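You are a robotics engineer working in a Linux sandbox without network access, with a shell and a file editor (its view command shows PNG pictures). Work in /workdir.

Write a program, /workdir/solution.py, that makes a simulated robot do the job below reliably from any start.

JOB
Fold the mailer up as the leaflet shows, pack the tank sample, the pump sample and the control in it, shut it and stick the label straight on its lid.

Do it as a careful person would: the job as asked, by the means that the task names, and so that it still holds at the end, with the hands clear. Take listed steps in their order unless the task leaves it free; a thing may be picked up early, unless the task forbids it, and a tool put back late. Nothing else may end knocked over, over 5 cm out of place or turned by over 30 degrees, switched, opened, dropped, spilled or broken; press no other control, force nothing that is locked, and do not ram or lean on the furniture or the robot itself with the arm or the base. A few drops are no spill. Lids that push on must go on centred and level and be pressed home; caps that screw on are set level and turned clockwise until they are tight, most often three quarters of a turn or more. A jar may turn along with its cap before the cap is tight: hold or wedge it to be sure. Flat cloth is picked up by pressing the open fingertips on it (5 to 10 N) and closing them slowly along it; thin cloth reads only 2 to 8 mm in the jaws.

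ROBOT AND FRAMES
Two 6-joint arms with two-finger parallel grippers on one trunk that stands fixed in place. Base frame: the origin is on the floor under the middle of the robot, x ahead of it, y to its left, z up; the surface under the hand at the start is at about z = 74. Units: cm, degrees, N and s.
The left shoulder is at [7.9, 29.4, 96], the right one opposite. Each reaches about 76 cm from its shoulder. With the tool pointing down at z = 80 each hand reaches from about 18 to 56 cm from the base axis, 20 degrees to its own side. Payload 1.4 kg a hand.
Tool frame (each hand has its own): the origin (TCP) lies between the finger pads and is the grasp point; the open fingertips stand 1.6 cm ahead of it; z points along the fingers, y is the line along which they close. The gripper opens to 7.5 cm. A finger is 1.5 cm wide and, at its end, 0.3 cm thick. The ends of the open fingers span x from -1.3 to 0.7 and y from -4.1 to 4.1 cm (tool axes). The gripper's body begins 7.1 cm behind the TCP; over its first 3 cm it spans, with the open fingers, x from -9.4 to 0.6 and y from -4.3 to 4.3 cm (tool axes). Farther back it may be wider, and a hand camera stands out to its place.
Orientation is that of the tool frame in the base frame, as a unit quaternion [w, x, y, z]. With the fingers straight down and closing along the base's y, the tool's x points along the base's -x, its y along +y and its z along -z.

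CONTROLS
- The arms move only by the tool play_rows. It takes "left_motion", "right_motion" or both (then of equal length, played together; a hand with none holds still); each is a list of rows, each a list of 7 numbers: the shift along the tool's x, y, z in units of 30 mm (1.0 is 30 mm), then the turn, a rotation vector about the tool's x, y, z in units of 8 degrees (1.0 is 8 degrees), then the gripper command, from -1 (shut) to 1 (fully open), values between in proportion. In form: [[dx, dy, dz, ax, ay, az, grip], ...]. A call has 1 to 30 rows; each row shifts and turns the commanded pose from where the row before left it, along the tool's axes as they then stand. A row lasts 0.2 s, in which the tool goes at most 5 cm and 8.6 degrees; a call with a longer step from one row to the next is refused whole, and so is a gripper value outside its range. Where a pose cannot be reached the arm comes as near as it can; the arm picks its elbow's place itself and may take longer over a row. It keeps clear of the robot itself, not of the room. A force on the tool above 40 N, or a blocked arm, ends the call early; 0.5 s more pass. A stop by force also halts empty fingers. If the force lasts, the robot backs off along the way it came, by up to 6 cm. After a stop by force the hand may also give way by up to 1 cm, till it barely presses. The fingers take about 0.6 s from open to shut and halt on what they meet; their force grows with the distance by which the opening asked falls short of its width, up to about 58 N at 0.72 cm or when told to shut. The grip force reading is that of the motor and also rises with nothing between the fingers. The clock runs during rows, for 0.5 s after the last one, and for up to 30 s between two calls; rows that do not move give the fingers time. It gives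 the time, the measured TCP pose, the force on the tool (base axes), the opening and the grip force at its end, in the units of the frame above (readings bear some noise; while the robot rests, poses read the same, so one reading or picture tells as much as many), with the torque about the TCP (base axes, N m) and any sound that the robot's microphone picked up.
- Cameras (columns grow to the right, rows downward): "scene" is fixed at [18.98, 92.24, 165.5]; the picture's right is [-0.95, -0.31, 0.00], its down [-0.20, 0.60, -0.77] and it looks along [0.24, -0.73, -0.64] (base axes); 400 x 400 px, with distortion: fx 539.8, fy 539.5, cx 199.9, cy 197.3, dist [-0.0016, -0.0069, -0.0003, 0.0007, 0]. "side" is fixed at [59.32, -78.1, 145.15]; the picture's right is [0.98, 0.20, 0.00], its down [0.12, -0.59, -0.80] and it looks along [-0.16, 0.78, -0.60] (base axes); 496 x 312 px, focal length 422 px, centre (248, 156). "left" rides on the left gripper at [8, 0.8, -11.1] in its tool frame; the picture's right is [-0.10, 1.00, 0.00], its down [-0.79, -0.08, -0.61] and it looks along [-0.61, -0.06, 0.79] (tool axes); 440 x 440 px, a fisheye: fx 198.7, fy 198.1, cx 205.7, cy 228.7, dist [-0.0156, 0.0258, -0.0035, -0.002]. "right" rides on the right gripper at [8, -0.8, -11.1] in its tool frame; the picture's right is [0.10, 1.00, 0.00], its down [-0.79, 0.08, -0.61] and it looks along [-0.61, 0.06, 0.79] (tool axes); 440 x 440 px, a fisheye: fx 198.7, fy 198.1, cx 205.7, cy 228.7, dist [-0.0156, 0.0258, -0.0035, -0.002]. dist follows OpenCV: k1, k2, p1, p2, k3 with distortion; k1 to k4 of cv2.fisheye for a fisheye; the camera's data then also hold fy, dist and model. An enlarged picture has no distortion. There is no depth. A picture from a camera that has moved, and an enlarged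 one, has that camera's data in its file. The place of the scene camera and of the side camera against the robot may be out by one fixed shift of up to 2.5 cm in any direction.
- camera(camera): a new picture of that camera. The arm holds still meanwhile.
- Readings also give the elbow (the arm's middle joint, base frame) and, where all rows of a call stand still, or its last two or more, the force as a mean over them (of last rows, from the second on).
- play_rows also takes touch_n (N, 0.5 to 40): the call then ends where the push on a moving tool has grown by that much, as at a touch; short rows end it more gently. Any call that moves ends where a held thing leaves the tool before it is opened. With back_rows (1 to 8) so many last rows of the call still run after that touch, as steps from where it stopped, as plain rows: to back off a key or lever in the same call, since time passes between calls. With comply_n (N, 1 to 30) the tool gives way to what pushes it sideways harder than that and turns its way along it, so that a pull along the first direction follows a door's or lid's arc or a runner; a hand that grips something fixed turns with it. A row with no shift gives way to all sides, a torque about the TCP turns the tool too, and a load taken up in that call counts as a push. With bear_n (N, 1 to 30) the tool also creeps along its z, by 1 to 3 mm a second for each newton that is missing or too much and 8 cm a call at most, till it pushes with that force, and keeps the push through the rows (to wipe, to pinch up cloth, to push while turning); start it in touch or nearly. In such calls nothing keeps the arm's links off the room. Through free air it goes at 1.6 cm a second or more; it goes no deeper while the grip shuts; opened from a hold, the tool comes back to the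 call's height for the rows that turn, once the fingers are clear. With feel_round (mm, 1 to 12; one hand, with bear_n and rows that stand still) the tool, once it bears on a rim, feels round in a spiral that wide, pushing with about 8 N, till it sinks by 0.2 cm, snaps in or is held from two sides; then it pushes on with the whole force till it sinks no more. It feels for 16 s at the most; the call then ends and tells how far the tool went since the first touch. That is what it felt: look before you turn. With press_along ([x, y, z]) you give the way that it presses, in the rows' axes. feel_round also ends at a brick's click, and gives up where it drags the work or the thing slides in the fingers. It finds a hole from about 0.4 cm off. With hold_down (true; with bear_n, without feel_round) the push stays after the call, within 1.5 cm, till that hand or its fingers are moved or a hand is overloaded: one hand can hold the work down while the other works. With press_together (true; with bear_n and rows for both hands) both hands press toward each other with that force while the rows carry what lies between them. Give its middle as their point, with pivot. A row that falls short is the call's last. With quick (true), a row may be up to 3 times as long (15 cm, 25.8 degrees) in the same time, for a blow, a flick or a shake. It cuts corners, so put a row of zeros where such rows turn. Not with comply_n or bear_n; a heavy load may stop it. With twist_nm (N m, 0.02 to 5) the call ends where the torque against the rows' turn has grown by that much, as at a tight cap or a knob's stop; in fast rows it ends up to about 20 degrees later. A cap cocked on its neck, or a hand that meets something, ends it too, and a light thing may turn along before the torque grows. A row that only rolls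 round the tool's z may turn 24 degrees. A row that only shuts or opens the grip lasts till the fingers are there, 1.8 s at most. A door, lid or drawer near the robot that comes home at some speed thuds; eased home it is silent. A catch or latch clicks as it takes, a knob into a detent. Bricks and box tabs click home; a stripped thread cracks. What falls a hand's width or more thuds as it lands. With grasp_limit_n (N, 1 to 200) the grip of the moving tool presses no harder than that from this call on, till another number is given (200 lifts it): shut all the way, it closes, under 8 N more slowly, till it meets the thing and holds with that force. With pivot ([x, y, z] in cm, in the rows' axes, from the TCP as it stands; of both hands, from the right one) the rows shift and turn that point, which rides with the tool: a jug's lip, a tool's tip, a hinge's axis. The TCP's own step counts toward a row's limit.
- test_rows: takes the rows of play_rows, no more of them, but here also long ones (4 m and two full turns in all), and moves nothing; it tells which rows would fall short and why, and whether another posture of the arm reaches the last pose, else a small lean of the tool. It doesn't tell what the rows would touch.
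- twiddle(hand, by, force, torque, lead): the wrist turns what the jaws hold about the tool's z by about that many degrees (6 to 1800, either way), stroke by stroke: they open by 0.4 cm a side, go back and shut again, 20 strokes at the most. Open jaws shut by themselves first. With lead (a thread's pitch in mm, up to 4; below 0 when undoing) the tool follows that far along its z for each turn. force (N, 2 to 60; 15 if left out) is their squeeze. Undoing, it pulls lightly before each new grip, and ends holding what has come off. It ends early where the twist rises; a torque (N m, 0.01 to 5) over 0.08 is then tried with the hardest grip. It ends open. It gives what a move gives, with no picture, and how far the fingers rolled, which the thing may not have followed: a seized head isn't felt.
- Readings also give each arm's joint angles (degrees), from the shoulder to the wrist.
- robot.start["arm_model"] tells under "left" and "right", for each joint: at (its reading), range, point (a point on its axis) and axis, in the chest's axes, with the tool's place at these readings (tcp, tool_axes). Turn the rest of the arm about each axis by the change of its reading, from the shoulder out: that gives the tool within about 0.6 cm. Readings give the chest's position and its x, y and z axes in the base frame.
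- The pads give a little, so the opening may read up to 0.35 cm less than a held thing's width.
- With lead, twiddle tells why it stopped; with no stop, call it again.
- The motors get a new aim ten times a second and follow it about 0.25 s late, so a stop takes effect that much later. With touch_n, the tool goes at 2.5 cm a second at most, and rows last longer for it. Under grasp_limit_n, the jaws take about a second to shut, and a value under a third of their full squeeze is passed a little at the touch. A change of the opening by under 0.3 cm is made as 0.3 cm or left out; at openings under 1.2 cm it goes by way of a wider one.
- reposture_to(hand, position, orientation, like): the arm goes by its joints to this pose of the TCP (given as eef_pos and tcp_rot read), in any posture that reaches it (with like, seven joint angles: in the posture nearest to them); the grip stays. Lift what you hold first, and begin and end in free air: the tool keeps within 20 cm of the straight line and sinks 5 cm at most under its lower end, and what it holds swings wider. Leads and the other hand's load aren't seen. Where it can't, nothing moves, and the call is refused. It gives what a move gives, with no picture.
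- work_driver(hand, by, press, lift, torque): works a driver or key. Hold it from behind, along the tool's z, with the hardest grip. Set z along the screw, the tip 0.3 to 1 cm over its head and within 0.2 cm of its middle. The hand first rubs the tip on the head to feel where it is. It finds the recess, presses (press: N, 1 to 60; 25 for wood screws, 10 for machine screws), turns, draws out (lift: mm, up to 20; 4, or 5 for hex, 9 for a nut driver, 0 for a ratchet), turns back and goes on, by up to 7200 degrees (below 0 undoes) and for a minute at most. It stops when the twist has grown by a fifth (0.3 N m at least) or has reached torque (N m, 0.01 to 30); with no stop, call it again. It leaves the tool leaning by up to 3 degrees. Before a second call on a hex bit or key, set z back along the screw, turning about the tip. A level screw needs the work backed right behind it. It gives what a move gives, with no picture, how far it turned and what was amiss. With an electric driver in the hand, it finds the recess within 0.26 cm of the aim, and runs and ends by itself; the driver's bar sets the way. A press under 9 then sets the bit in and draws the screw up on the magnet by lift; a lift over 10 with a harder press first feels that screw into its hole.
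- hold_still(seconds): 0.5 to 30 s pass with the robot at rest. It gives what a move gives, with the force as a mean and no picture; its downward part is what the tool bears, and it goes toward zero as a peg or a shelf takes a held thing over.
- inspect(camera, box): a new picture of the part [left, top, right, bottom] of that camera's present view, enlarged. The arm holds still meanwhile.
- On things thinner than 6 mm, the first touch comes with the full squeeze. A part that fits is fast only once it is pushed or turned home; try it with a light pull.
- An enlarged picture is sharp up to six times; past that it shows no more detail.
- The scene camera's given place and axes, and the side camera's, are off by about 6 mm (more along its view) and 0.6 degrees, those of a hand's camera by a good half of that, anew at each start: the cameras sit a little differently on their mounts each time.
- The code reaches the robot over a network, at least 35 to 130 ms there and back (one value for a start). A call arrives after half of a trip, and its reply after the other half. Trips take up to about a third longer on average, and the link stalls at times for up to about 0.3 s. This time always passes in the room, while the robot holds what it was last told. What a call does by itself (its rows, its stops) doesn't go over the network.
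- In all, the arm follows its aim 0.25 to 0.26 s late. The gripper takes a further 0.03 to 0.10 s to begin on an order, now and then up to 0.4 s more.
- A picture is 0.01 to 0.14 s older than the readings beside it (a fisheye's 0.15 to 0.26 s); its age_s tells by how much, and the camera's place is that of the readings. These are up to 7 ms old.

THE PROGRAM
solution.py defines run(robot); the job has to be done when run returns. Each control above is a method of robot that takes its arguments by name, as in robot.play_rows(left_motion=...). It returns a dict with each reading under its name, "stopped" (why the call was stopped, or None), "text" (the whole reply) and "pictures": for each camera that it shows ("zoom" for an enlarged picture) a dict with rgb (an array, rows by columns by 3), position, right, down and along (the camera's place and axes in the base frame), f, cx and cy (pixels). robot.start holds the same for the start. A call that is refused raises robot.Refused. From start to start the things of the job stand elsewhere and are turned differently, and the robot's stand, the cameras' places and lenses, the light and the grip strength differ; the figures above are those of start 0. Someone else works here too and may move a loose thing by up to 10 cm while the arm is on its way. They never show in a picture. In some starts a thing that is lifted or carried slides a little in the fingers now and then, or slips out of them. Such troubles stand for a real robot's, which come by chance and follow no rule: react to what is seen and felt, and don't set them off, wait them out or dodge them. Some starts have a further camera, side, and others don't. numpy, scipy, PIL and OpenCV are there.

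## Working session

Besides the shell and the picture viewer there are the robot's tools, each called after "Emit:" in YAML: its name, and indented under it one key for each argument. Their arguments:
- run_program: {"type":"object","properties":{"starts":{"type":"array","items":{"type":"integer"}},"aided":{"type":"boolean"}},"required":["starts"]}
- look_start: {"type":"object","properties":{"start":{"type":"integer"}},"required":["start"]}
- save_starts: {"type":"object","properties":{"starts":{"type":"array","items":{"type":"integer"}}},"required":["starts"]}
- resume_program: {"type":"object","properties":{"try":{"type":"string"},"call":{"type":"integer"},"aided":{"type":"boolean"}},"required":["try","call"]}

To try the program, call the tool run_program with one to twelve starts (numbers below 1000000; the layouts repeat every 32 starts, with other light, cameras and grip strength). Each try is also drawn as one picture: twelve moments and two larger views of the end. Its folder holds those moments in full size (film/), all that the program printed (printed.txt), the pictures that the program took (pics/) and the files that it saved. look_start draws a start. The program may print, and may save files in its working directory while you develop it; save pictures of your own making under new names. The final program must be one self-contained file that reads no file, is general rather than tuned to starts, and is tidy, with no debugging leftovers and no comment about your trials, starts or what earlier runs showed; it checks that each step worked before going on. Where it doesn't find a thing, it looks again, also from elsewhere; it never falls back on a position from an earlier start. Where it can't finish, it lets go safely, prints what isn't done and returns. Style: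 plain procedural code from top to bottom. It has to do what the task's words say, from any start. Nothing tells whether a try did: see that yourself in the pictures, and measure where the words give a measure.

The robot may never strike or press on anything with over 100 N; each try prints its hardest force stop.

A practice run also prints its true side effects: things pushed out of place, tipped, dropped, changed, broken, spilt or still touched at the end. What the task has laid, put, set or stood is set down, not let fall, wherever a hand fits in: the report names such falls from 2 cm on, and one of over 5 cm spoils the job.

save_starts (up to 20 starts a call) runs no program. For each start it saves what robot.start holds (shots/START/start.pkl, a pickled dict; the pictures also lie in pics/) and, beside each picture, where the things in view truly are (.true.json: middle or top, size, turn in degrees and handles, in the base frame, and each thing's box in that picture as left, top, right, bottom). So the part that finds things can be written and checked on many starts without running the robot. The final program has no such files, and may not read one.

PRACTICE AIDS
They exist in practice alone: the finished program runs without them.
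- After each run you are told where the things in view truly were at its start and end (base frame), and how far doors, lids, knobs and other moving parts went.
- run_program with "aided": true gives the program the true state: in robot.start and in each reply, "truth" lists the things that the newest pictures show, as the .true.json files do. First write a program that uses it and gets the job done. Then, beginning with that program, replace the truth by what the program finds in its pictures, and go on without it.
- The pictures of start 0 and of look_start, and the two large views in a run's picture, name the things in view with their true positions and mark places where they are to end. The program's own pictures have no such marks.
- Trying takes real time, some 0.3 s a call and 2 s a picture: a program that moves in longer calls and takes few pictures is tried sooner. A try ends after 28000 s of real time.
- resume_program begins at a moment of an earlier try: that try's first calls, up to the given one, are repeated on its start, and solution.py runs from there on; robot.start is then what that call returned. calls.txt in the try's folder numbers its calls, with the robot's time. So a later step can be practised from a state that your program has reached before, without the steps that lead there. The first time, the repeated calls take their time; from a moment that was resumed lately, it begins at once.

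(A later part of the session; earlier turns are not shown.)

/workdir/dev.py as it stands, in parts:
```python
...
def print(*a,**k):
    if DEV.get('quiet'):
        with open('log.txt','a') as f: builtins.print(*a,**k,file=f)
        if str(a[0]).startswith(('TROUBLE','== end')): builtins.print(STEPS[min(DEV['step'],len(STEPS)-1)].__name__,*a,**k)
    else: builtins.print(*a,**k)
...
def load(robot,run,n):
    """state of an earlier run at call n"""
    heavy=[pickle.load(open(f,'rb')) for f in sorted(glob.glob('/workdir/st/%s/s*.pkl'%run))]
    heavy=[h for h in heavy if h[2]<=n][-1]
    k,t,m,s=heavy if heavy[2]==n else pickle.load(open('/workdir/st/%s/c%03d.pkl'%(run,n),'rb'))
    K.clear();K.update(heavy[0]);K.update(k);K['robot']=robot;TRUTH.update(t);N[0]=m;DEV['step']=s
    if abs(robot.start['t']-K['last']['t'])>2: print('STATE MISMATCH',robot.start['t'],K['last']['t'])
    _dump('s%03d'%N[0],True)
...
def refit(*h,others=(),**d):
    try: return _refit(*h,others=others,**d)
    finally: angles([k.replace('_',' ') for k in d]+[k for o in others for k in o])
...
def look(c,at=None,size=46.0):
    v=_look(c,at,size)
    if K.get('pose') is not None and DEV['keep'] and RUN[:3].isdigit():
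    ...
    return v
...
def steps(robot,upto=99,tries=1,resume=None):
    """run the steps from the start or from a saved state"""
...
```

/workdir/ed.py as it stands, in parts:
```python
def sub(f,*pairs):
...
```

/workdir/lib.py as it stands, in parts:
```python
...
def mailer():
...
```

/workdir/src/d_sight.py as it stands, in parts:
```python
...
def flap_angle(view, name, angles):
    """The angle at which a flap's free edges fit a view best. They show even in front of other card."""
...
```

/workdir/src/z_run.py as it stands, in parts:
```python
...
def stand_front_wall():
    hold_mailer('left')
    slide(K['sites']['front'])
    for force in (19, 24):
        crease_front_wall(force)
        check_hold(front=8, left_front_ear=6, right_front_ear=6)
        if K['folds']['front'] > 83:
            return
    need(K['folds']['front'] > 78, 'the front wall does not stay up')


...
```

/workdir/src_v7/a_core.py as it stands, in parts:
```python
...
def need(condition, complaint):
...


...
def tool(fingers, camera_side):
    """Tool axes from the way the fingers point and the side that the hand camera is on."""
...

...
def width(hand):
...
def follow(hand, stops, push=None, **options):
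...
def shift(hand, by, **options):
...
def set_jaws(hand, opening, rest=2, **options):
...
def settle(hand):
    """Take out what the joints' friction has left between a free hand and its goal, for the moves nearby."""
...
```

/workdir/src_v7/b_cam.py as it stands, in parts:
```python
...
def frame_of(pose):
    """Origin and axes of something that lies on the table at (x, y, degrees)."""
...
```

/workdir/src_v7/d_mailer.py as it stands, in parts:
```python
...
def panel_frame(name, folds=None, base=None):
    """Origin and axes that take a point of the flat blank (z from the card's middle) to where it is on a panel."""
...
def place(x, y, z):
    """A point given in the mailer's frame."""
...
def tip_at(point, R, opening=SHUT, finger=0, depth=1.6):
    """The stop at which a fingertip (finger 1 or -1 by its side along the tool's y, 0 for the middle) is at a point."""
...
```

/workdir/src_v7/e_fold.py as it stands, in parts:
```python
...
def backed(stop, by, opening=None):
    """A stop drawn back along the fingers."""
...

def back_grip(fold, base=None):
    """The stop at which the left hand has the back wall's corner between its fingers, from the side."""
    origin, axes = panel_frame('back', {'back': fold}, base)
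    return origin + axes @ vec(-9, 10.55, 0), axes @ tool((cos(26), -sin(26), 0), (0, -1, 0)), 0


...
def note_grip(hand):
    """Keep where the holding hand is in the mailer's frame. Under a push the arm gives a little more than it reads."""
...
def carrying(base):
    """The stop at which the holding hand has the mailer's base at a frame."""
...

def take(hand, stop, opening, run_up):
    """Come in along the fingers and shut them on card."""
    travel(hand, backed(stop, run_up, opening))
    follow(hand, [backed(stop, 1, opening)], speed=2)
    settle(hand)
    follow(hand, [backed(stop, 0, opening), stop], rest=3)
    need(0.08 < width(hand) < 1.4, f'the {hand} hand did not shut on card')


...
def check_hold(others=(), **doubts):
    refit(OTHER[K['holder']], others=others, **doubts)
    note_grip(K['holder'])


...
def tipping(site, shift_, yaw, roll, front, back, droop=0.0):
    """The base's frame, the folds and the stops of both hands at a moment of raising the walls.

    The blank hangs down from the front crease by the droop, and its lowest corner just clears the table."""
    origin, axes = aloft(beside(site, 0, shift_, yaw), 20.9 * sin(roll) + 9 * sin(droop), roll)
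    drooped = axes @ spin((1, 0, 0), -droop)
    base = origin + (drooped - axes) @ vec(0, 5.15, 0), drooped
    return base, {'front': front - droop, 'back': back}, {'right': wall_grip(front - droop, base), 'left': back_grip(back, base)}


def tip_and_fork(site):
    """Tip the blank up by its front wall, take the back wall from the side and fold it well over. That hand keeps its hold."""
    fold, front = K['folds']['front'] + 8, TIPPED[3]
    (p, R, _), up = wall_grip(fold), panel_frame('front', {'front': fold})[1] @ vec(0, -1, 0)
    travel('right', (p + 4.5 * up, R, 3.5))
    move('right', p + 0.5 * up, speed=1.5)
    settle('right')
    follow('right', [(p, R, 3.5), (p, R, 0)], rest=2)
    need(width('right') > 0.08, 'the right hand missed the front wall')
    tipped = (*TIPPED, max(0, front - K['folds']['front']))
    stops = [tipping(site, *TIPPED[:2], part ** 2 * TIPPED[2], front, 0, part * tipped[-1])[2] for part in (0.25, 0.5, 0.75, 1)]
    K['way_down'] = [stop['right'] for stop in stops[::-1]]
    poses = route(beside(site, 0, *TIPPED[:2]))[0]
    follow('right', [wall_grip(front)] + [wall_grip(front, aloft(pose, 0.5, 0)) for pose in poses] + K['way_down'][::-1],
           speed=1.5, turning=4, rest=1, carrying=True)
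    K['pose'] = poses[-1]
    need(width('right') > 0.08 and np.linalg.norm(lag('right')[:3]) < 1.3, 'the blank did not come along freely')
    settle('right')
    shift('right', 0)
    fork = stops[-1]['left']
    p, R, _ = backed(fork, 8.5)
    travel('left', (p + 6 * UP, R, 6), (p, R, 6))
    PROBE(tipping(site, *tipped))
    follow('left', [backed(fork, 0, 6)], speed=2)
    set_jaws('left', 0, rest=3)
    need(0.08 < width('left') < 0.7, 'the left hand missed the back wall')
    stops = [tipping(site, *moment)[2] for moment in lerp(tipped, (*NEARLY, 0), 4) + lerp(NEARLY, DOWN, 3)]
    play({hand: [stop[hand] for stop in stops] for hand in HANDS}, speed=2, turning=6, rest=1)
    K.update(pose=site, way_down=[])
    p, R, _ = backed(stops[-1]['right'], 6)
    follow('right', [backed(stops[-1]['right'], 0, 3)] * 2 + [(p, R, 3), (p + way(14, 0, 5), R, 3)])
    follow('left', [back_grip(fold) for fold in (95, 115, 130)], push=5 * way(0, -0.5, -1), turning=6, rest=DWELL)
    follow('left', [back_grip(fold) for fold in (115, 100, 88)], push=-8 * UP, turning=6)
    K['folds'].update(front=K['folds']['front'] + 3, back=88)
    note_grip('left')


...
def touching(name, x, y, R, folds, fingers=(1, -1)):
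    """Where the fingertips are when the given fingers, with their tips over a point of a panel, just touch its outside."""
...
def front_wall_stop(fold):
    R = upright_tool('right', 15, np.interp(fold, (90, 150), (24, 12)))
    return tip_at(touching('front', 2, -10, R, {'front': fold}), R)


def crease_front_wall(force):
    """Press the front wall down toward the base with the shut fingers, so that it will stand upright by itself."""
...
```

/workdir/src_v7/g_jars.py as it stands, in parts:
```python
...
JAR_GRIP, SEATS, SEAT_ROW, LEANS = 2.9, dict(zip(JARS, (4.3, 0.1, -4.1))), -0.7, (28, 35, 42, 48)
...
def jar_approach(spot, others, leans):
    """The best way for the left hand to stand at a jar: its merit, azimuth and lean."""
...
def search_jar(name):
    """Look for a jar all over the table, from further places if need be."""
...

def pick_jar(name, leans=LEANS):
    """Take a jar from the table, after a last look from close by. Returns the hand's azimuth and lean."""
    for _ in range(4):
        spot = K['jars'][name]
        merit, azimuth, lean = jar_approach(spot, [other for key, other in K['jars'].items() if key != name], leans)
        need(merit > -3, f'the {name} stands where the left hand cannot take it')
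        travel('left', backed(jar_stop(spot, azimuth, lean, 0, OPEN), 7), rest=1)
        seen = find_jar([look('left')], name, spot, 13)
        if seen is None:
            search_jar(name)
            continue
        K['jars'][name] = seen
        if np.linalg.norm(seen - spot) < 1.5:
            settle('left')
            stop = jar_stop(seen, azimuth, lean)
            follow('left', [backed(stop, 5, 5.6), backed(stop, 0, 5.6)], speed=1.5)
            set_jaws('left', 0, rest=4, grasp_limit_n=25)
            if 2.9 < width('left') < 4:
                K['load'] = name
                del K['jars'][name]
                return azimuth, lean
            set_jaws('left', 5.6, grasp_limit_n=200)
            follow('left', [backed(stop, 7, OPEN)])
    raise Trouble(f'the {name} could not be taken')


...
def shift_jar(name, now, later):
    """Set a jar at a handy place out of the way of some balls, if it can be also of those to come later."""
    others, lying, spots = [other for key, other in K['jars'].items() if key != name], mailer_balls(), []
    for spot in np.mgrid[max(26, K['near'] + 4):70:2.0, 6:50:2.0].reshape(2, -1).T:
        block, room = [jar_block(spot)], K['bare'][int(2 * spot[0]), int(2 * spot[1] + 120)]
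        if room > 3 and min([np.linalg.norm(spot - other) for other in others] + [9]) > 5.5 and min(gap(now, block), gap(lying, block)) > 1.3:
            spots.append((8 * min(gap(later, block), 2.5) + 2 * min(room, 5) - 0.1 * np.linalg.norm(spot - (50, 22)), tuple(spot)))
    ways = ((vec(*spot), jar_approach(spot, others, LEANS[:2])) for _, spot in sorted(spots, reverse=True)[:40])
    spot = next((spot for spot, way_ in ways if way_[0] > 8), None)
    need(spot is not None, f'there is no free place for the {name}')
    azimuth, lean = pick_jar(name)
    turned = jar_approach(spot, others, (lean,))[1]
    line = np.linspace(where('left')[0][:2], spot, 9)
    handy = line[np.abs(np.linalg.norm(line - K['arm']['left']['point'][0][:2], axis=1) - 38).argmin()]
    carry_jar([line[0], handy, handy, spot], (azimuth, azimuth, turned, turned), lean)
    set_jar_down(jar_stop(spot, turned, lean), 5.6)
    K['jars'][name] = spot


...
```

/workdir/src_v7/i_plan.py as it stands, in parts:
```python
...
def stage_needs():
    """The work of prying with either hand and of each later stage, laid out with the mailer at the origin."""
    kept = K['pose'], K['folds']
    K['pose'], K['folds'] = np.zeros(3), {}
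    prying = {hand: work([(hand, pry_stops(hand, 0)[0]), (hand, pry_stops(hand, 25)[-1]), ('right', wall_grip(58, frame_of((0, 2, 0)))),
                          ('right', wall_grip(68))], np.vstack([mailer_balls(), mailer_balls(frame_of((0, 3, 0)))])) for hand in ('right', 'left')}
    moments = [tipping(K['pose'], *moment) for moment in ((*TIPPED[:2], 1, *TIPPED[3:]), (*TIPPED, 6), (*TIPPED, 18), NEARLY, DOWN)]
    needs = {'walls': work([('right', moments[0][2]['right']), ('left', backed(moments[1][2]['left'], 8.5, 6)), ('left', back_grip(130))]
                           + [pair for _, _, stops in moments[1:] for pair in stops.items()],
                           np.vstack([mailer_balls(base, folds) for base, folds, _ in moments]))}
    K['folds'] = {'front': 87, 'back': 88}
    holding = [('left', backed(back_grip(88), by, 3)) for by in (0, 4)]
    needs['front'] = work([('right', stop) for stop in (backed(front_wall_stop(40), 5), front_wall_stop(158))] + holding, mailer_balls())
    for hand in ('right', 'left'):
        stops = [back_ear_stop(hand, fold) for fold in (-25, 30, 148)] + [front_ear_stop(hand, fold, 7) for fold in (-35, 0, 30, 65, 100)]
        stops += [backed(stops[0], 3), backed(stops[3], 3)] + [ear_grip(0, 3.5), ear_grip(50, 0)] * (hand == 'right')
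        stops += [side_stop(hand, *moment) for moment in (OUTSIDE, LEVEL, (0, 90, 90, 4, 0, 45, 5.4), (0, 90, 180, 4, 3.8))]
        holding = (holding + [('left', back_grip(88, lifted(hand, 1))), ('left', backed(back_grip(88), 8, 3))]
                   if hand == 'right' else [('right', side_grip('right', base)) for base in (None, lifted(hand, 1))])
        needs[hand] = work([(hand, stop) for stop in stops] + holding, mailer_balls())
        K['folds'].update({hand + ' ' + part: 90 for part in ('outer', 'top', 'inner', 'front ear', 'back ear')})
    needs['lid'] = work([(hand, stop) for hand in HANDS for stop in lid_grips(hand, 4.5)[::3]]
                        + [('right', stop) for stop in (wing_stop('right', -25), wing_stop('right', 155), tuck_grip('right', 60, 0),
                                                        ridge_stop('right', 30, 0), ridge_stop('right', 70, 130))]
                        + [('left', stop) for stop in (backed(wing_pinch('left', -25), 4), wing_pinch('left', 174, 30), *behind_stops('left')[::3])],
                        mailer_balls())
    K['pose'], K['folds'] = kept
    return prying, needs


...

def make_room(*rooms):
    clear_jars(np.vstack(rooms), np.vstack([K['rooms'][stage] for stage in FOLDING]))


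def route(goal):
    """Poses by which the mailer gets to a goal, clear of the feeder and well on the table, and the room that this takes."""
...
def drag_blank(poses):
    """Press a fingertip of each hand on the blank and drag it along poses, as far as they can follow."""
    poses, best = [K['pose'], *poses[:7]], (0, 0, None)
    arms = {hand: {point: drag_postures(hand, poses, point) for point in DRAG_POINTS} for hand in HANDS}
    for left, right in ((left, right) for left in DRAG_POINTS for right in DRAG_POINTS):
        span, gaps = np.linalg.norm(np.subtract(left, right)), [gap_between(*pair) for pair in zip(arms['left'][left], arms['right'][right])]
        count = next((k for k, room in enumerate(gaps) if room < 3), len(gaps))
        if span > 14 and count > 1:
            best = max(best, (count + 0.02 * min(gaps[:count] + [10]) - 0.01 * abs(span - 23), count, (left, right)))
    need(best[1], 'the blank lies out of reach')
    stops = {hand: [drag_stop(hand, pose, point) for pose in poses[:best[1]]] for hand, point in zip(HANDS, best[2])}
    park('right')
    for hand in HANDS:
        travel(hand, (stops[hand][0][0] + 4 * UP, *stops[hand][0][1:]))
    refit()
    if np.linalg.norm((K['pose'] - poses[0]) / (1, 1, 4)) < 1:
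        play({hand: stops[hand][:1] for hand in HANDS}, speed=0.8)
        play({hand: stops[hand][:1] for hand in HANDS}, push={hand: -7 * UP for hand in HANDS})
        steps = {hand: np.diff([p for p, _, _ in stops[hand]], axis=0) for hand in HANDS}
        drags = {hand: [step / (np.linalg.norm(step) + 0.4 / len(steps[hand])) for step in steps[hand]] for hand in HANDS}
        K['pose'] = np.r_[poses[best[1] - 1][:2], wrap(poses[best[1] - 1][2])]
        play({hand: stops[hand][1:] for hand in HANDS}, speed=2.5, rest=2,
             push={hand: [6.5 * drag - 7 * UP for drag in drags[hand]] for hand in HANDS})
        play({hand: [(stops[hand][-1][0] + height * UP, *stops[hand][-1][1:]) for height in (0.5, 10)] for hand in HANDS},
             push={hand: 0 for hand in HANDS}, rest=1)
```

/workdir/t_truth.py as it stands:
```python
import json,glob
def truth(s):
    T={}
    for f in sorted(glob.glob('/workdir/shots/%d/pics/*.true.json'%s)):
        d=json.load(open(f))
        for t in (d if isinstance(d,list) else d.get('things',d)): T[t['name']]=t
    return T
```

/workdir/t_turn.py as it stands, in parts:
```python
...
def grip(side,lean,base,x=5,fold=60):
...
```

View /workdir/v/a.png

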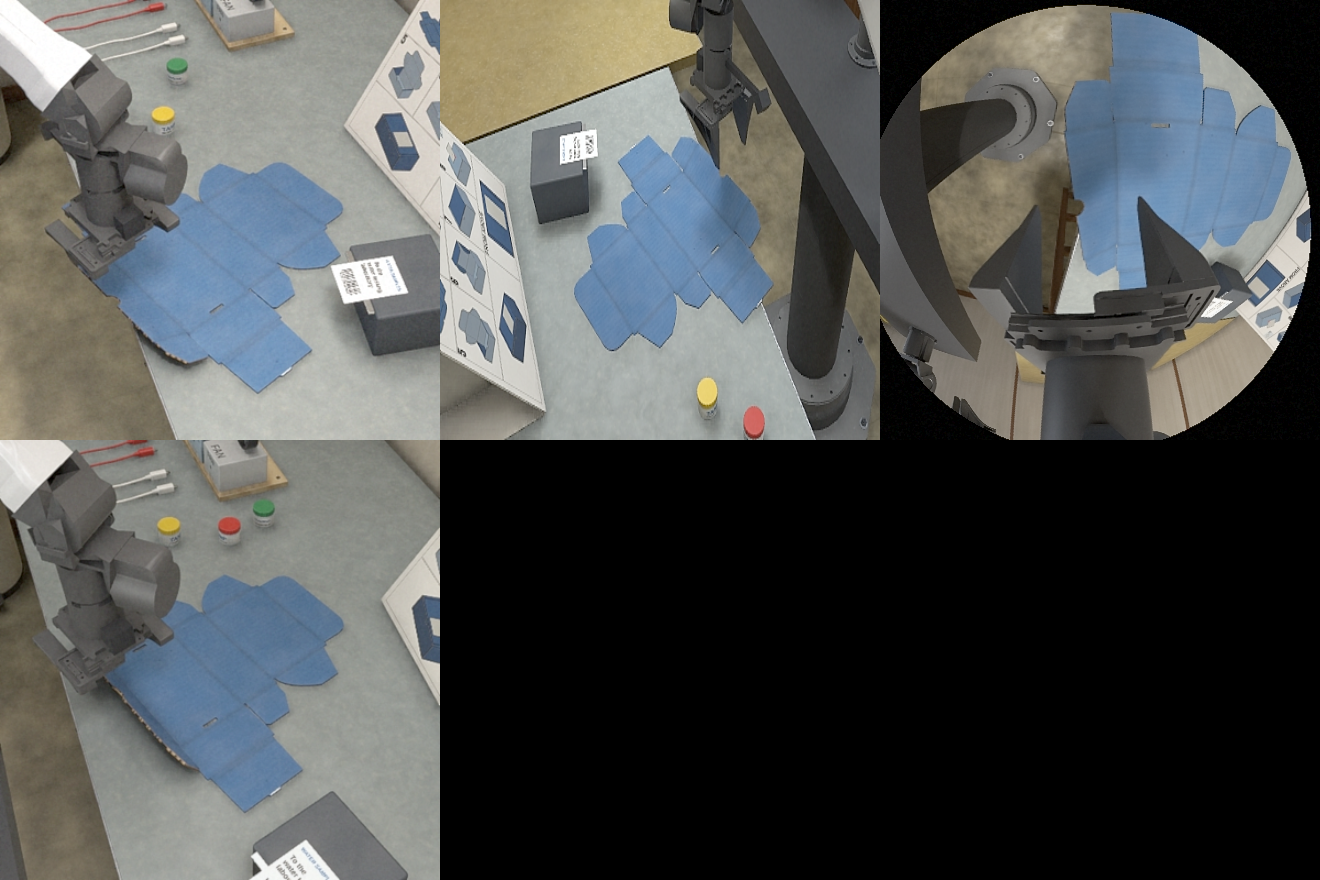

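```bash
cd /workdir; python3 - <<'E'
from ed import *
sub('e_','''def back_grip(fold, base=None):
    """The stop at which the left hand has the back wall's corner between its fingers, from the side."""
    origin, axes = panel_frame('back', {'back': fold}, base)
    return origin + axes @ vec(-9, 10.55, 0), axes @ tool((cos(26), -sin(26), 0), (0, -1, 0)), 0
''','''# Where the fingertips take the back wall, and how steeply: on the hanging blank, and as deep as the lid's wing lets them in.
FORK, DEEP = (-7.6, 9.85, 26), (-7.45, 10.4, 22)


def back_grip(fold, base=None, grip=DEEP):
    """The stop at which the left hand has the back wall's corner between its fingers, from the side."""
    origin, axes = panel_frame('back', {'back': fold}, base)
    return tip_at(origin + axes @ vec(*grip[:2], 0), axes @ tool((cos(grip[2]), -sin(grip[2]), 0), (0, -1, 0)), 0)
''',
'''    follow(hand, [backed(stop, 0, opening), stop], rest=3)
    need(0.08 < width(hand) < 1.4''','''    follow(hand, [backed(stop, 1, NARROW), backed(stop, 0, NARROW), stop], rest=3)
    need(0.08 < width(hand) < 1.4''',
'''def take(hand, stop, opening, run_up):''','''# An opening at which no corner of card can get between the fingers' slides.
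NARROW = 2.4


def take(hand, stop, opening, run_up):''',
'''    refit(OTHER[K['holder']], others=others, **doubts)
    note_grip(K['holder'])
''','''    """Look at the held mailer. It would swing about the ear's crease in a shallow hold on the back wall, so take that anew."""
    hand = K['holder']
    refit(OTHER[hand], others=others, **doubts)
    note_grip(hand)
    p, R, _ = carrying(frame_of(K['pose']))
    if K['folds'].get(hand + ' outer', 0) < 80 and (p + 1.6 * R[:, 2] - place(DEEP[0], 0, 0)) @ way(-1, 0, 0) > 0.55:
        shift(hand, 0, push=0)
        set_jaws(hand, 1.5)
        follow(hand, [backed(back_grip(88), 0, 1.5)], speed=0.5, turning=3, rest=1)
        settle(hand)
        follow(hand, [backed(back_grip(88), 0, 1.5), back_grip(88)], rest=3)
        need(0.08 < width(hand) < 0.7, 'the left hand lost the back wall')
        shift(hand, 0, push=-10 * UP)
        K['folds']['back'] = 88
        refit(OTHER[hand])
        note_grip(hand)
''',
"'left': back_grip(back, base)}","'left': back_grip(back, base, FORK)}",
"tipped = (*TIPPED, max(0, front - K['folds']['front']))","tipped = (*TIPPED, front - np.interp(K['folds']['front'], (40, 49, 53, 63), (40, 49, 51.7, 56.6)))",
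'''    follow('left', [backed(fork, 0, 6)], speed=2)
    set_jaws('left', 0, rest=3)
''','''    follow('left', [backed(fork, 1.2, opening) for opening in (6, 4, NARROW, NARROW)] + [backed(fork, 0, NARROW)] * 2 + [fork], speed=2, rest=3)
''',
'''[back_grip(fold) for fold in (95, 115, 130)]''','''[back_grip(fold, grip=FORK) for fold in (95, 115, 130)]''',
'''[back_grip(fold) for fold in (115, 100, 88)]''','''[back_grip(fold, grip=FORK) for fold in (115, 100, 88)]''',
"touching('front', 2, -10, R,","touching('front', 0, -10, R,")
sub('i_',"('left', back_grip(130))]","('left', back_grip(130, grip=FORK)), ('left', back_grip(88))]",
"(*TIPPED, 6), (*TIPPED, 18)","(*TIPPED, 11), (*TIPPED, 20)",
'''def make_room(*rooms):
''','''def make_room(*rooms):
    for name in JARS:
        if name not in K['jars'] and name not in K['packed']:
            search_jar(name)
''',
"push={hand: -7 * UP for hand in HANDS})","push={hand: -10 * UP for hand in HANDS})",
"[6.5 * drag - 7 * UP for","[6.5 * drag - 10 * UP for")
sub('z_','''    for force in (19, 24):
        crease_front_wall(force)
        check_hold(front=8, left_front_ear=6, right_front_ear=6)
        if K['folds']['front'] > 83:
            return
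    need(K['folds']['front'] > 78, 'the front wall does not stay up')
''','''    for force in (19, 21, 24):
        crease_front_wall(force)
        check_hold(front=8, left_front_ear=6, right_front_ear=6)
        by_outline, by_edge = K['folds']['front'], flap_angle(look('right'), 'front', range(44, 111, 2))
        K['folds']['front'] = min(by_outline, by_edge)
        if K['folds']['front'] > 81:
            return
    need(max(by_outline, by_edge) > 81, 'the front wall does not stay up')
    K['folds']['front'] = 86
''')
sub('g_','''    ways = ((vec(*spot), jar_approach(spot, others, LEANS[:2])) for _, spot in sorted(spots, reverse=True)[:40])
    spot = next((spot for spot, way_ in ways if way_[0] > 8), None)
    need(spot is not None, f'there is no free place for the {name}')
    azimuth, lean = pick_jar(name)
''','''    lean = jar_approach(K['jars'][name], others, LEANS)[2]
    spot = next((vec(*spot) for _, spot in sorted(spots, reverse=True)[:60]
                 if jar_approach(spot, others, (lean,))[0] > 6 and jar_approach(spot, others, LEANS[:2])[0] > 8), None)
    need(spot is not None, f'there is no free place for the {name}')
    azimuth, lean = pick_jar(name, (lean,))
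''',"def pick_jar(name, leans=LEANS):","def pick_jar(name, leans):")
E
grep -n "def jar_approach" -A12 src/g_jars.py | head -5; python3 - <<'E'
import sys;sys.path.insert(0,'/workdir')
from dev import *
heavy=pickle.load(open(sorted(glob.glob('/workdir/st/121_117/s*.pkl'))[-1],'rb'))[0]
k=pickle.load(open('/workdir/st/121_117/c274.pkl','rb'))[0];K.update(heavy);K.update(k);print(K['jars'],K['load'])
k=pickle.load(open('/workdir/st/121_117/c290.pkl','rb'))[0];print(k['jars'])
spot=k['jars']['tank sample'];others=[v for n,v in k['jars'].items() if n!='tank sample']
for l in LEANS: print(l,jar_approach(spot,others,(l,)),jar_approach(vec(46.6,39.1),others,(l,)))
E
```

```text
17:def jar_approach(spot, others, leans):
18-    """The best way for the left hand to stand at a jar: its merit, azimuth and lean."""
19-    blocks, best = [jar_block(other) for other in others] + mailer_blocks() + [TRUNK], (-np.inf, 0, 0)
20-    for lean in leans:
21-        for azimuth in sorted(range(-110, 111, 20), key=abs):
{'pump sample': array([56.25, 36]), 'control': array([62.25, 38])} tank sample
{'pump sample': array([56.25, 36]), 'control': array([62.25, 38]), 'tank sample': array([68.25, 20])}
28 (np.float64(-12.0), -30, 28) (16.0, -10, 28)
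35 (13.9, -30, 35) (13.9, -10, 35)
42 (11.8, -10, 42) (11.8, -10, 42)
48 (10.0, -10, 48) (10.0, -10, 48)
```

```bash
cd /workdir; (V=1 OMP_NUM_THREADS=1 python3 dry.py 6 13 15 > d1.txt 2>&1 &) ; V=1 OMP_NUM_THREADS=1 python3 dry.py 21 14 23 > d2.txt 2>&1; sleep 5; cat d1.txt d2.txt | cut -c1-220; cat > solution.py <<'E'
import sys; sys.path.insert(0,'/workdir')
from dev import *
def run(robot):
    DEV['quiet']=True
    steps(robot,7,tries=2)
E
```

```text
6 w[39 0 -85] p[37.5 2 -75] r[36 4 -75] l[40.5 -2 -95] l[40.5 0 -90] f[37.5 4 -70] l 2 t=710
13 w[41 -2 -85] p[38 0 -75] r[41 -2 -85] l[41 -2 -90] l[41 0 -90] f[41 -2 -85] l 2 t=681
15 w[40.5 -2 -85] p[37.5 0 -75] r[39 6 -75] l[40.5 -2 -95] l[40.5 0 -90] f[39 6 -75] l 3 t=716
21 w[42 6 -75] p[37.5 6 -70] r[40.5 12 -80] l[40.5 0 -95] l[40.5 0 -90] f[40.5 12 -80] l 5 t=726
      fold_right_s:feeder=-0.9(_side98/raise_sid377) 
14 w[40.5 2 -80] p[36 2 -70] r[37.5 10 -70] l[40.5 -2 -95] l[40.5 0 -90] f[37.5 10 -70] l 5 t=745
23 w[39 8 -85] p[36 8 -85] r[36 8 -80] l[42 0 -90] l[40.5 0 -90] f[37.5 10 -70] l 1 t=672
      fold_right_e:feeder=0.2(old_back310/sweep264) fold_right_s:feeder=-1.7(_side98/raise_sid377) fold_left_ea:feeder=-0.2(old_back310/sweep264) fold_left_si:feeder=-1.1(_side98/raise_sid380) 
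```

```bash
cd /workdir; cat solution.py; wc -l src/*.py; ls runs | tail -5
```

```text
import sys; sys.path.insert(0,'/workdir')
from dev import *
def run(robot):
    DEV['quiet']=True
    steps(robot,7,tries=2)
   363 src/a_core.py
   289 src/b_cam.py
   137 src/c_survey.py
    71 src/d_mailer.py
   111 src/d_room.py
   171 src/d_sight.py
   141 src/d_things.py
   416 src/e_fold.py
   160 src/f_lid.py
   153 src/g_jars.py
   121 src/h_label.py
   170 src/i_plan.py
   233 src/z_run.py
  2536 total
121_start118
121_start119
121_start127
121_start96
121_start98
```

Emit:
run_program:
  starts: [96,98,109,110,114,117,119,127,106,129,136,143]
  aided: true

```text
start 96: the program ran to its end; ended at 553 s after 314 calls; force stops 1, the hardest at 40 N; side effects: lab box back is still touched; lab box lid is still touched; lab box left dust is still touched; lab box left back ear is still touched; picture: runs/122_start96/film.png
truly, at the start (base frame, cm): mailer middle [38.9, -0.7, 74.1], turned -102.0 degrees; tank sample middle [42.1, 31.9, 75.7], turned -121.0 degrees; mailer inside top [39.3, -0.8, 74.3], turned -102.0 degrees; pump sample middle [55.2, 18.7, 75.7], turned -37.0 degrees; control middle [60.1, 28.1, 75.7], turned -14.0 degrees; label middle [55.5, -27.7, 81.5], turned -85.0 degrees; mailer left inner wall middle [42.7, 17.0, 74.1], turned to -0.0 degrees (shut 90.0, open 0.0); mailer left wall top middle [42.0, 13.9, 74.1], turned to -0.0 degrees (shut 90.0, open 0.0); mailer left front ear middle [33.4, 11.4, 74.1], turned to -0.0 degrees (shut 90.0, open 0.0); mailer left outer wall middle [41.3, 10.8, 74.1], turned to -0.0 degrees (shut 90.0, open 0.0); mailer left back ear middle [48.9, 8.1, 74.1], turned to 0.0 degrees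 (shut 90.0, open 0.0); mailer right inner wall middle [35.1, -18.4, 74.1], turned to -0.0 degrees (shut 90.0, open 0.0); mailer front wall middle [31.0, 1.0, 74.1], turned to 0.0 degrees (shut 90.0, open 0.0); white lead middle [38.4, 49.0, 74.2]; mailer right wall top middle [35.8, -15.4, 74.1], turned to -0.0 degrees (shut 90.0, open 0.0); white plug middle [50.4, 46.8, 74.6], turned -90.0 degrees
truly, at the end (base frame, cm): mailer middle [39.4, 4.2, 74.4], turned -78.0 degrees; tank sample middle [50.6, 32.1, 75.7], turned 180.0 degrees; mailer inside top [39.8, 4.3, 74.5], turned -78.0 degrees; pump sample middle [50.7, 26.0, 75.7], turned -37.0 degrees; control middle [60.1, 28.1, 75.7], turned -14.0 degrees; label middle [55.5, -27.7, 81.5], turned -85.0 degrees; mailer left back ear middle [42.4, 15.9, 76.9], turned to 1.8 degrees (shut 90.0, open 0.0); mailer left lid wing middle [43.3, 15.1, 84.9], turned to 0.7 degrees (shut 90.0, open 0.0); mailer right wall top middle [41.5, -4.0, 80.3], turned to 81.5 degrees (shut 90.0, open 0.0); mailer right front ear middle [38.4, -4.7, 77.4], turned to 89.4 degrees (shut 90.0, open 0.0); mailer left outer wall middle [37.0, 15.7, 74.4], turned to 0.9 degrees (shut 90.0, open 0.0); mailer right inner wall middle [41.3, -3.7, 77.5], turned to 97.7 degrees (shut 90.0, open 0.0); mailer right outer wall middle [41.4, -4.4, 77.3], turned to 89.6 degrees (shut 90.0, open 0.0); mailer back wall middle [44.7, 5.4, 77.0], turned to 87.3 degrees (shut 90.0, open 0.0); mailer lid middle [45.4, 5.5, 84.9], turned to 0.8 degrees (shut 90.0, open 0.0); mailer front wall middle [34.4, 3.2, 77.5], turned to 88.1 degrees (shut 90.0, open 0.0)
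truly, parts that move: mailer left inner wall turns from 90 (shut) to 0 (open) degrees: -0 at the start, -0.1 to -0 on the way, -0.1 at the end; mailer left wall top turns from 90 (shut) to 0 (open) degrees: -0 at the start, -0 to 0.9 on the way, 0.2 at the end; mailer left front ear turns from 90 (shut) to 0 (open) degrees: -0 at the start, -26.5 to 0.2 on the way, -10.9 at the end; mailer left outer wall turns from 90 (shut) to 0 (open) degrees: -0 at the start, -0 to 1.4 on the way, 0.9 at the end; mailer left back ear turns from 90 (shut) to 0 (open) degrees: 0 at the start, -4.1 to 2.5 on the way, 1.8 at the end; mailer right inner wall turns from 90 (shut) to 0 (open) degrees: -0 at the start, -0.1 to 102.7 on the way, 97.7 at the end; mailer front wall turns from 90 (shut) to 0 (open) degrees: 0 at the start, 0 to 147.8 on the way, 88.1 at the end; mailer right wall top turns from 90 (shut) to 0 (open) degrees: -0 at the start, -0.1 to 92.6 on the way, 81.5 at the end
lift_front_wall TROUBLE 128 pry_front_wall the left hand was stopped (stopped in row 7 (left hand): the force on the tool passed its limit at 40 N (the r
fold_left_ears == end call 314 t=553 wall=1470

start 98: the program ran to its end; ended at 459 s after 262 calls; force stops 0; side effects: lab box back is still touched; lab box lid is still touched; lab box left dust is still touched; lab box left back ear is still touched; picture: runs/122_start98/film.png
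truly, at the start (base frame, cm): mailer middle [37.7, -2.3, 74.1], turned -110.0 degrees; tank sample middle [53.2, 17.0, 75.7], turned -116.0 degrees; mailer inside top [38.1, -2.4, 74.3], turned -110.0 degrees; pump sample middle [63.0, 26.7, 75.7], turned 57.0 degrees; control middle [51.3, 31.8, 75.7], turned 22.0 degrees; label middle [49.5, -28.3, 81.5], turned -109.0 degrees; red lead middle [38.4, 56.0, 74.2]; white lead middle [38.4, 44.0, 74.2]; mailer right front ear middle [26.6, -9.7, 74.1], turned to -0.0 degrees (shut 90.0, open 0.0); mailer right outer wall middle [33.7, -13.3, 74.1], turned to -0.0 degrees (shut 90.0, open 0.0); mailer right wall top middle [32.6, -16.4, 74.1], turned to -0.0 degrees (shut 90.0, open 0.0); mailer front wall middle [30.2, 0.4, 74.1], turned to 0.0 degrees (shut 90.0, open 0.0); mailer right inner wall middle [31.5, -19.3, 74.1], turned to -0.0 degrees (shut 90.0, open 0.0); red plug middle [50.4, 53.8, 74.6], turned -90.0 degrees; red plug middle [50.4, 58.2, 74.6], turned -90.0 degrees; white plug middle [50.4, 46.2, 74.6], turned -90.0 degrees
truly, at the end (base frame, cm): mailer middle [37.5, 3.2, 74.3], turned -79.0 degrees; tank sample middle [45.2, 34.6, 75.7], turned -114.0 degrees; mailer inside top [37.8, 3.3, 74.4], turned -79.0 degrees; pump sample middle [63.0, 26.7, 75.7], turned 57.0 degrees; control middle [51.3, 31.8, 75.7], turned 22.0 degrees; label middle [49.5, -28.3, 81.5], turned -109.0 degrees; mailer left back ear middle [40.5, 14.8, 76.9], turned to 1.7 degrees (shut 90.0, open 0.0); mailer left lid wing middle [41.1, 14.0, 84.9], turned to 1.2 degrees (shut 90.0, open 0.0); mailer right wall top middle [39.2, -5.1, 80.2], turned to 78.7 degrees (shut 90.0, open 0.0); mailer right front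 ear middle [36.2, -5.7, 77.2], turned to 89.4 degrees (shut 90.0, open 0.0); mailer left outer wall middle [35.2, 14.7, 74.2], turned to 0.9 degrees (shut 90.0, open 0.0); mailer right inner wall middle [39.1, -4.8, 77.5], turned to 100.5 degrees (shut 90.0, open 0.0); mailer right outer wall middle [39.2, -5.5, 77.3], turned to 89.6 degrees (shut 90.0, open 0.0); mailer back wall middle [42.7, 4.2, 77.1], turned to 87.4 degrees (shut 90.0, open 0.0); mailer left wall top middle [34.5, 17.9, 74.3], turned to 0.2 degrees (shut 90.0, open 0.0); mailer front wall middle [32.4, 2.2, 77.3], turned to 88.1 degrees (shut 90.0, open 0.0)
truly, parts that move: mailer right front ear turns from 90 (shut) to 0 (open) degrees: -0 at the start, -21.9 to 144.6 on the way, 89.4 at the end; mailer right outer wall turns from 90 (shut) to 0 (open) degrees: -0 at the start, -0 to 90.5 on the way, 89.6 at the end; mailer right wall top turns from 90 (shut) to 0 (open) degrees: -0 at the start, -0 to 83.4 on the way, 78.7 at the end; mailer front wall turns from 90 (shut) to 0 (open) degrees: 0 at the start, 0 to 146.1 on the way, 88.1 at the end; mailer right inner wall turns from 90 (shut) to 0 (open) degrees: -0 at the start, -0.1 to 108.9 on the way, 100.5 at the end; mailer left front ear turns from 90 (shut) to 0 (open) degrees: -0 at the start, -21.9 to 0.1 on the way, -8.7 at the end; mailer left inner wall turns from 90 (shut) to 0 (open) degrees: -0 at the start, -0 to -0 on the way, -0 at the end; mailer left wall top turns from 90 (shut) to 0 (open) degrees: -0 at the start, -0 to 0.6 on the way, 0.2 at the end
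fold_right_side TROUBLE 232 fold_right_side the right side wall did not click home
fold_left_ears == end call 262 t=459 wall=1312

start 109: the program ran to its end; ended at 505 s after 294 calls; force stops 0; side effects: lab box back is still touched; lab box lid is still touched; lab box left dust is still touched; lab box left back ear is still touched; picture: runs/122_start109/film.png
truly, at the start (base frame, cm): mailer middle [47.1, -5.6, 74.1], turned -121.0 degrees; tank sample middle [70.3, 22.2, 75.7], turned -74.0 degrees; mailer inside top [47.4, -5.8, 74.3], turned -121.0 degrees; pump sample middle [47.4, 22.3, 75.7], turned -173.0 degrees; control middle [55.3, 30.2, 75.7], turned -146.0 degrees; label middle [59.3, -32.0, 81.5], turned -95.0 degrees; mailer right front ear middle [34.8, -10.8, 74.1], turned to -0.0 degrees (shut 90.0, open 0.0); mailer right wall top middle [39.4, -18.5, 74.1], turned to -0.0 degrees (shut 90.0, open 0.0); mailer right inner wall middle [37.8, -21.2, 74.1], turned to -0.0 degrees (shut 90.0, open 0.0); mailer right outer wall middle [41.1, -15.7, 74.1], turned to -0.0 degrees (shut 90.0, open 0.0); white lead middle [43.4, 49.0, 74.2]; red lead middle [43.4, 61.0, 74.2]; mailer front wall middle [40.2, -1.5, 74.1], turned to 0.0 degrees (shut 90.0, open 0.0); mailer right back ear middle [48.4, -18.9, 74.1], turned to 0.0 degrees (shut 90.0, open 0.0); mailer back wall middle [54.0, -9.7, 74.1], turned to -0.0 degrees (shut 90.0, open 0.0); white plug middle [55.4, 51.2, 74.6], turned -90.0 degrees
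truly, at the end (base frame, cm): mailer middle [39.7, 0.1, 74.2], turned -79.0 degrees; tank sample middle [70.3, 22.2, 75.7], turned -74.0 degrees; mailer inside top [40.1, 0.2, 74.3], turned -79.0 degrees; pump sample middle [56.0, 23.4, 75.7], turned 166.0 degrees; control middle [55.3, 30.2, 75.7], turned -146.0 degrees; label middle [59.3, -32.0, 81.5], turned -95.0 degrees; mailer left back ear middle [42.7, 11.6, 76.9], turned to 2.6 degrees (shut 90.0, open 0.0); mailer left lid wing middle [43.3, 10.8, 85.0], turned to 1.2 degrees (shut 90.0, open 0.0); mailer right wall top middle [41.4, -8.3, 80.0], turned to 91.4 degrees (shut 90.0, open 0.0); mailer right front ear middle [38.5, -8.8, 77.0], turned to 89.4 degrees (shut 90.0, open 0.0); mailer left outer wall middle [37.4, 11.6, 74.2], turned to 0.8 degrees (shut 90.0, open 0.0); mailer right inner wall middle [41.3, -7.9, 77.2], turned to 87.9 degrees (shut 90.0, open 0.0); mailer right outer wall middle [41.5, -8.6, 77.1], turned to 89.5 degrees (shut 90.0, open 0.0); mailer back wall middle [44.9, 1.1, 77.1], turned to 87.5 degrees (shut 90.0, open 0.0); mailer left wall top middle [36.7, 14.8, 74.3], turned to 0.5 degrees (shut 90.0, open 0.0); mailer lid middle [45.3, 1.2, 84.9], turned to -0.2 degrees (shut 90.0, open 0.0)
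truly, parts that move: mailer right front ear turns from 90 (shut) to 0 (open) degrees: -0 at the start, -35.3 to 147.5 on the way, 89.4 at the end; mailer right wall top turns from 90 (shut) to 0 (open) degrees: -0 at the start, -0 to 98 on the way, 91.4 at the end; mailer right inner wall turns from 90 (shut) to 0 (open) degrees: -0 at the start, -0.1 to 98.8 on the way, 87.9 at the end; mailer right outer wall turns from 90 (shut) to 0 (open) degrees: -0 at the start, -0 to 90.4 on the way, 89.5 at the end; mailer front wall turns from 90 (shut) to 0 (open) degrees: 0 at the start, 0 to 150.6 on the way, 88.4 at the end; mailer right back ear turns from 90 (shut) to 0 (open) degrees: 0 at the start, 0 to 132.8 on the way, 89.4 at the end; mailer back wall turns from 90 (shut) to 0 (open) degrees: -0 at the start, -0.9 to 128.2 on the way, 87.5 at the end; mailer left front ear turns from 90 (shut) to 0 (open) degrees: -0 at the start, -35.3 to 0.2 on the way, -15.9 at the end
fold_left_ears == end call 294 t=505 wall=1357

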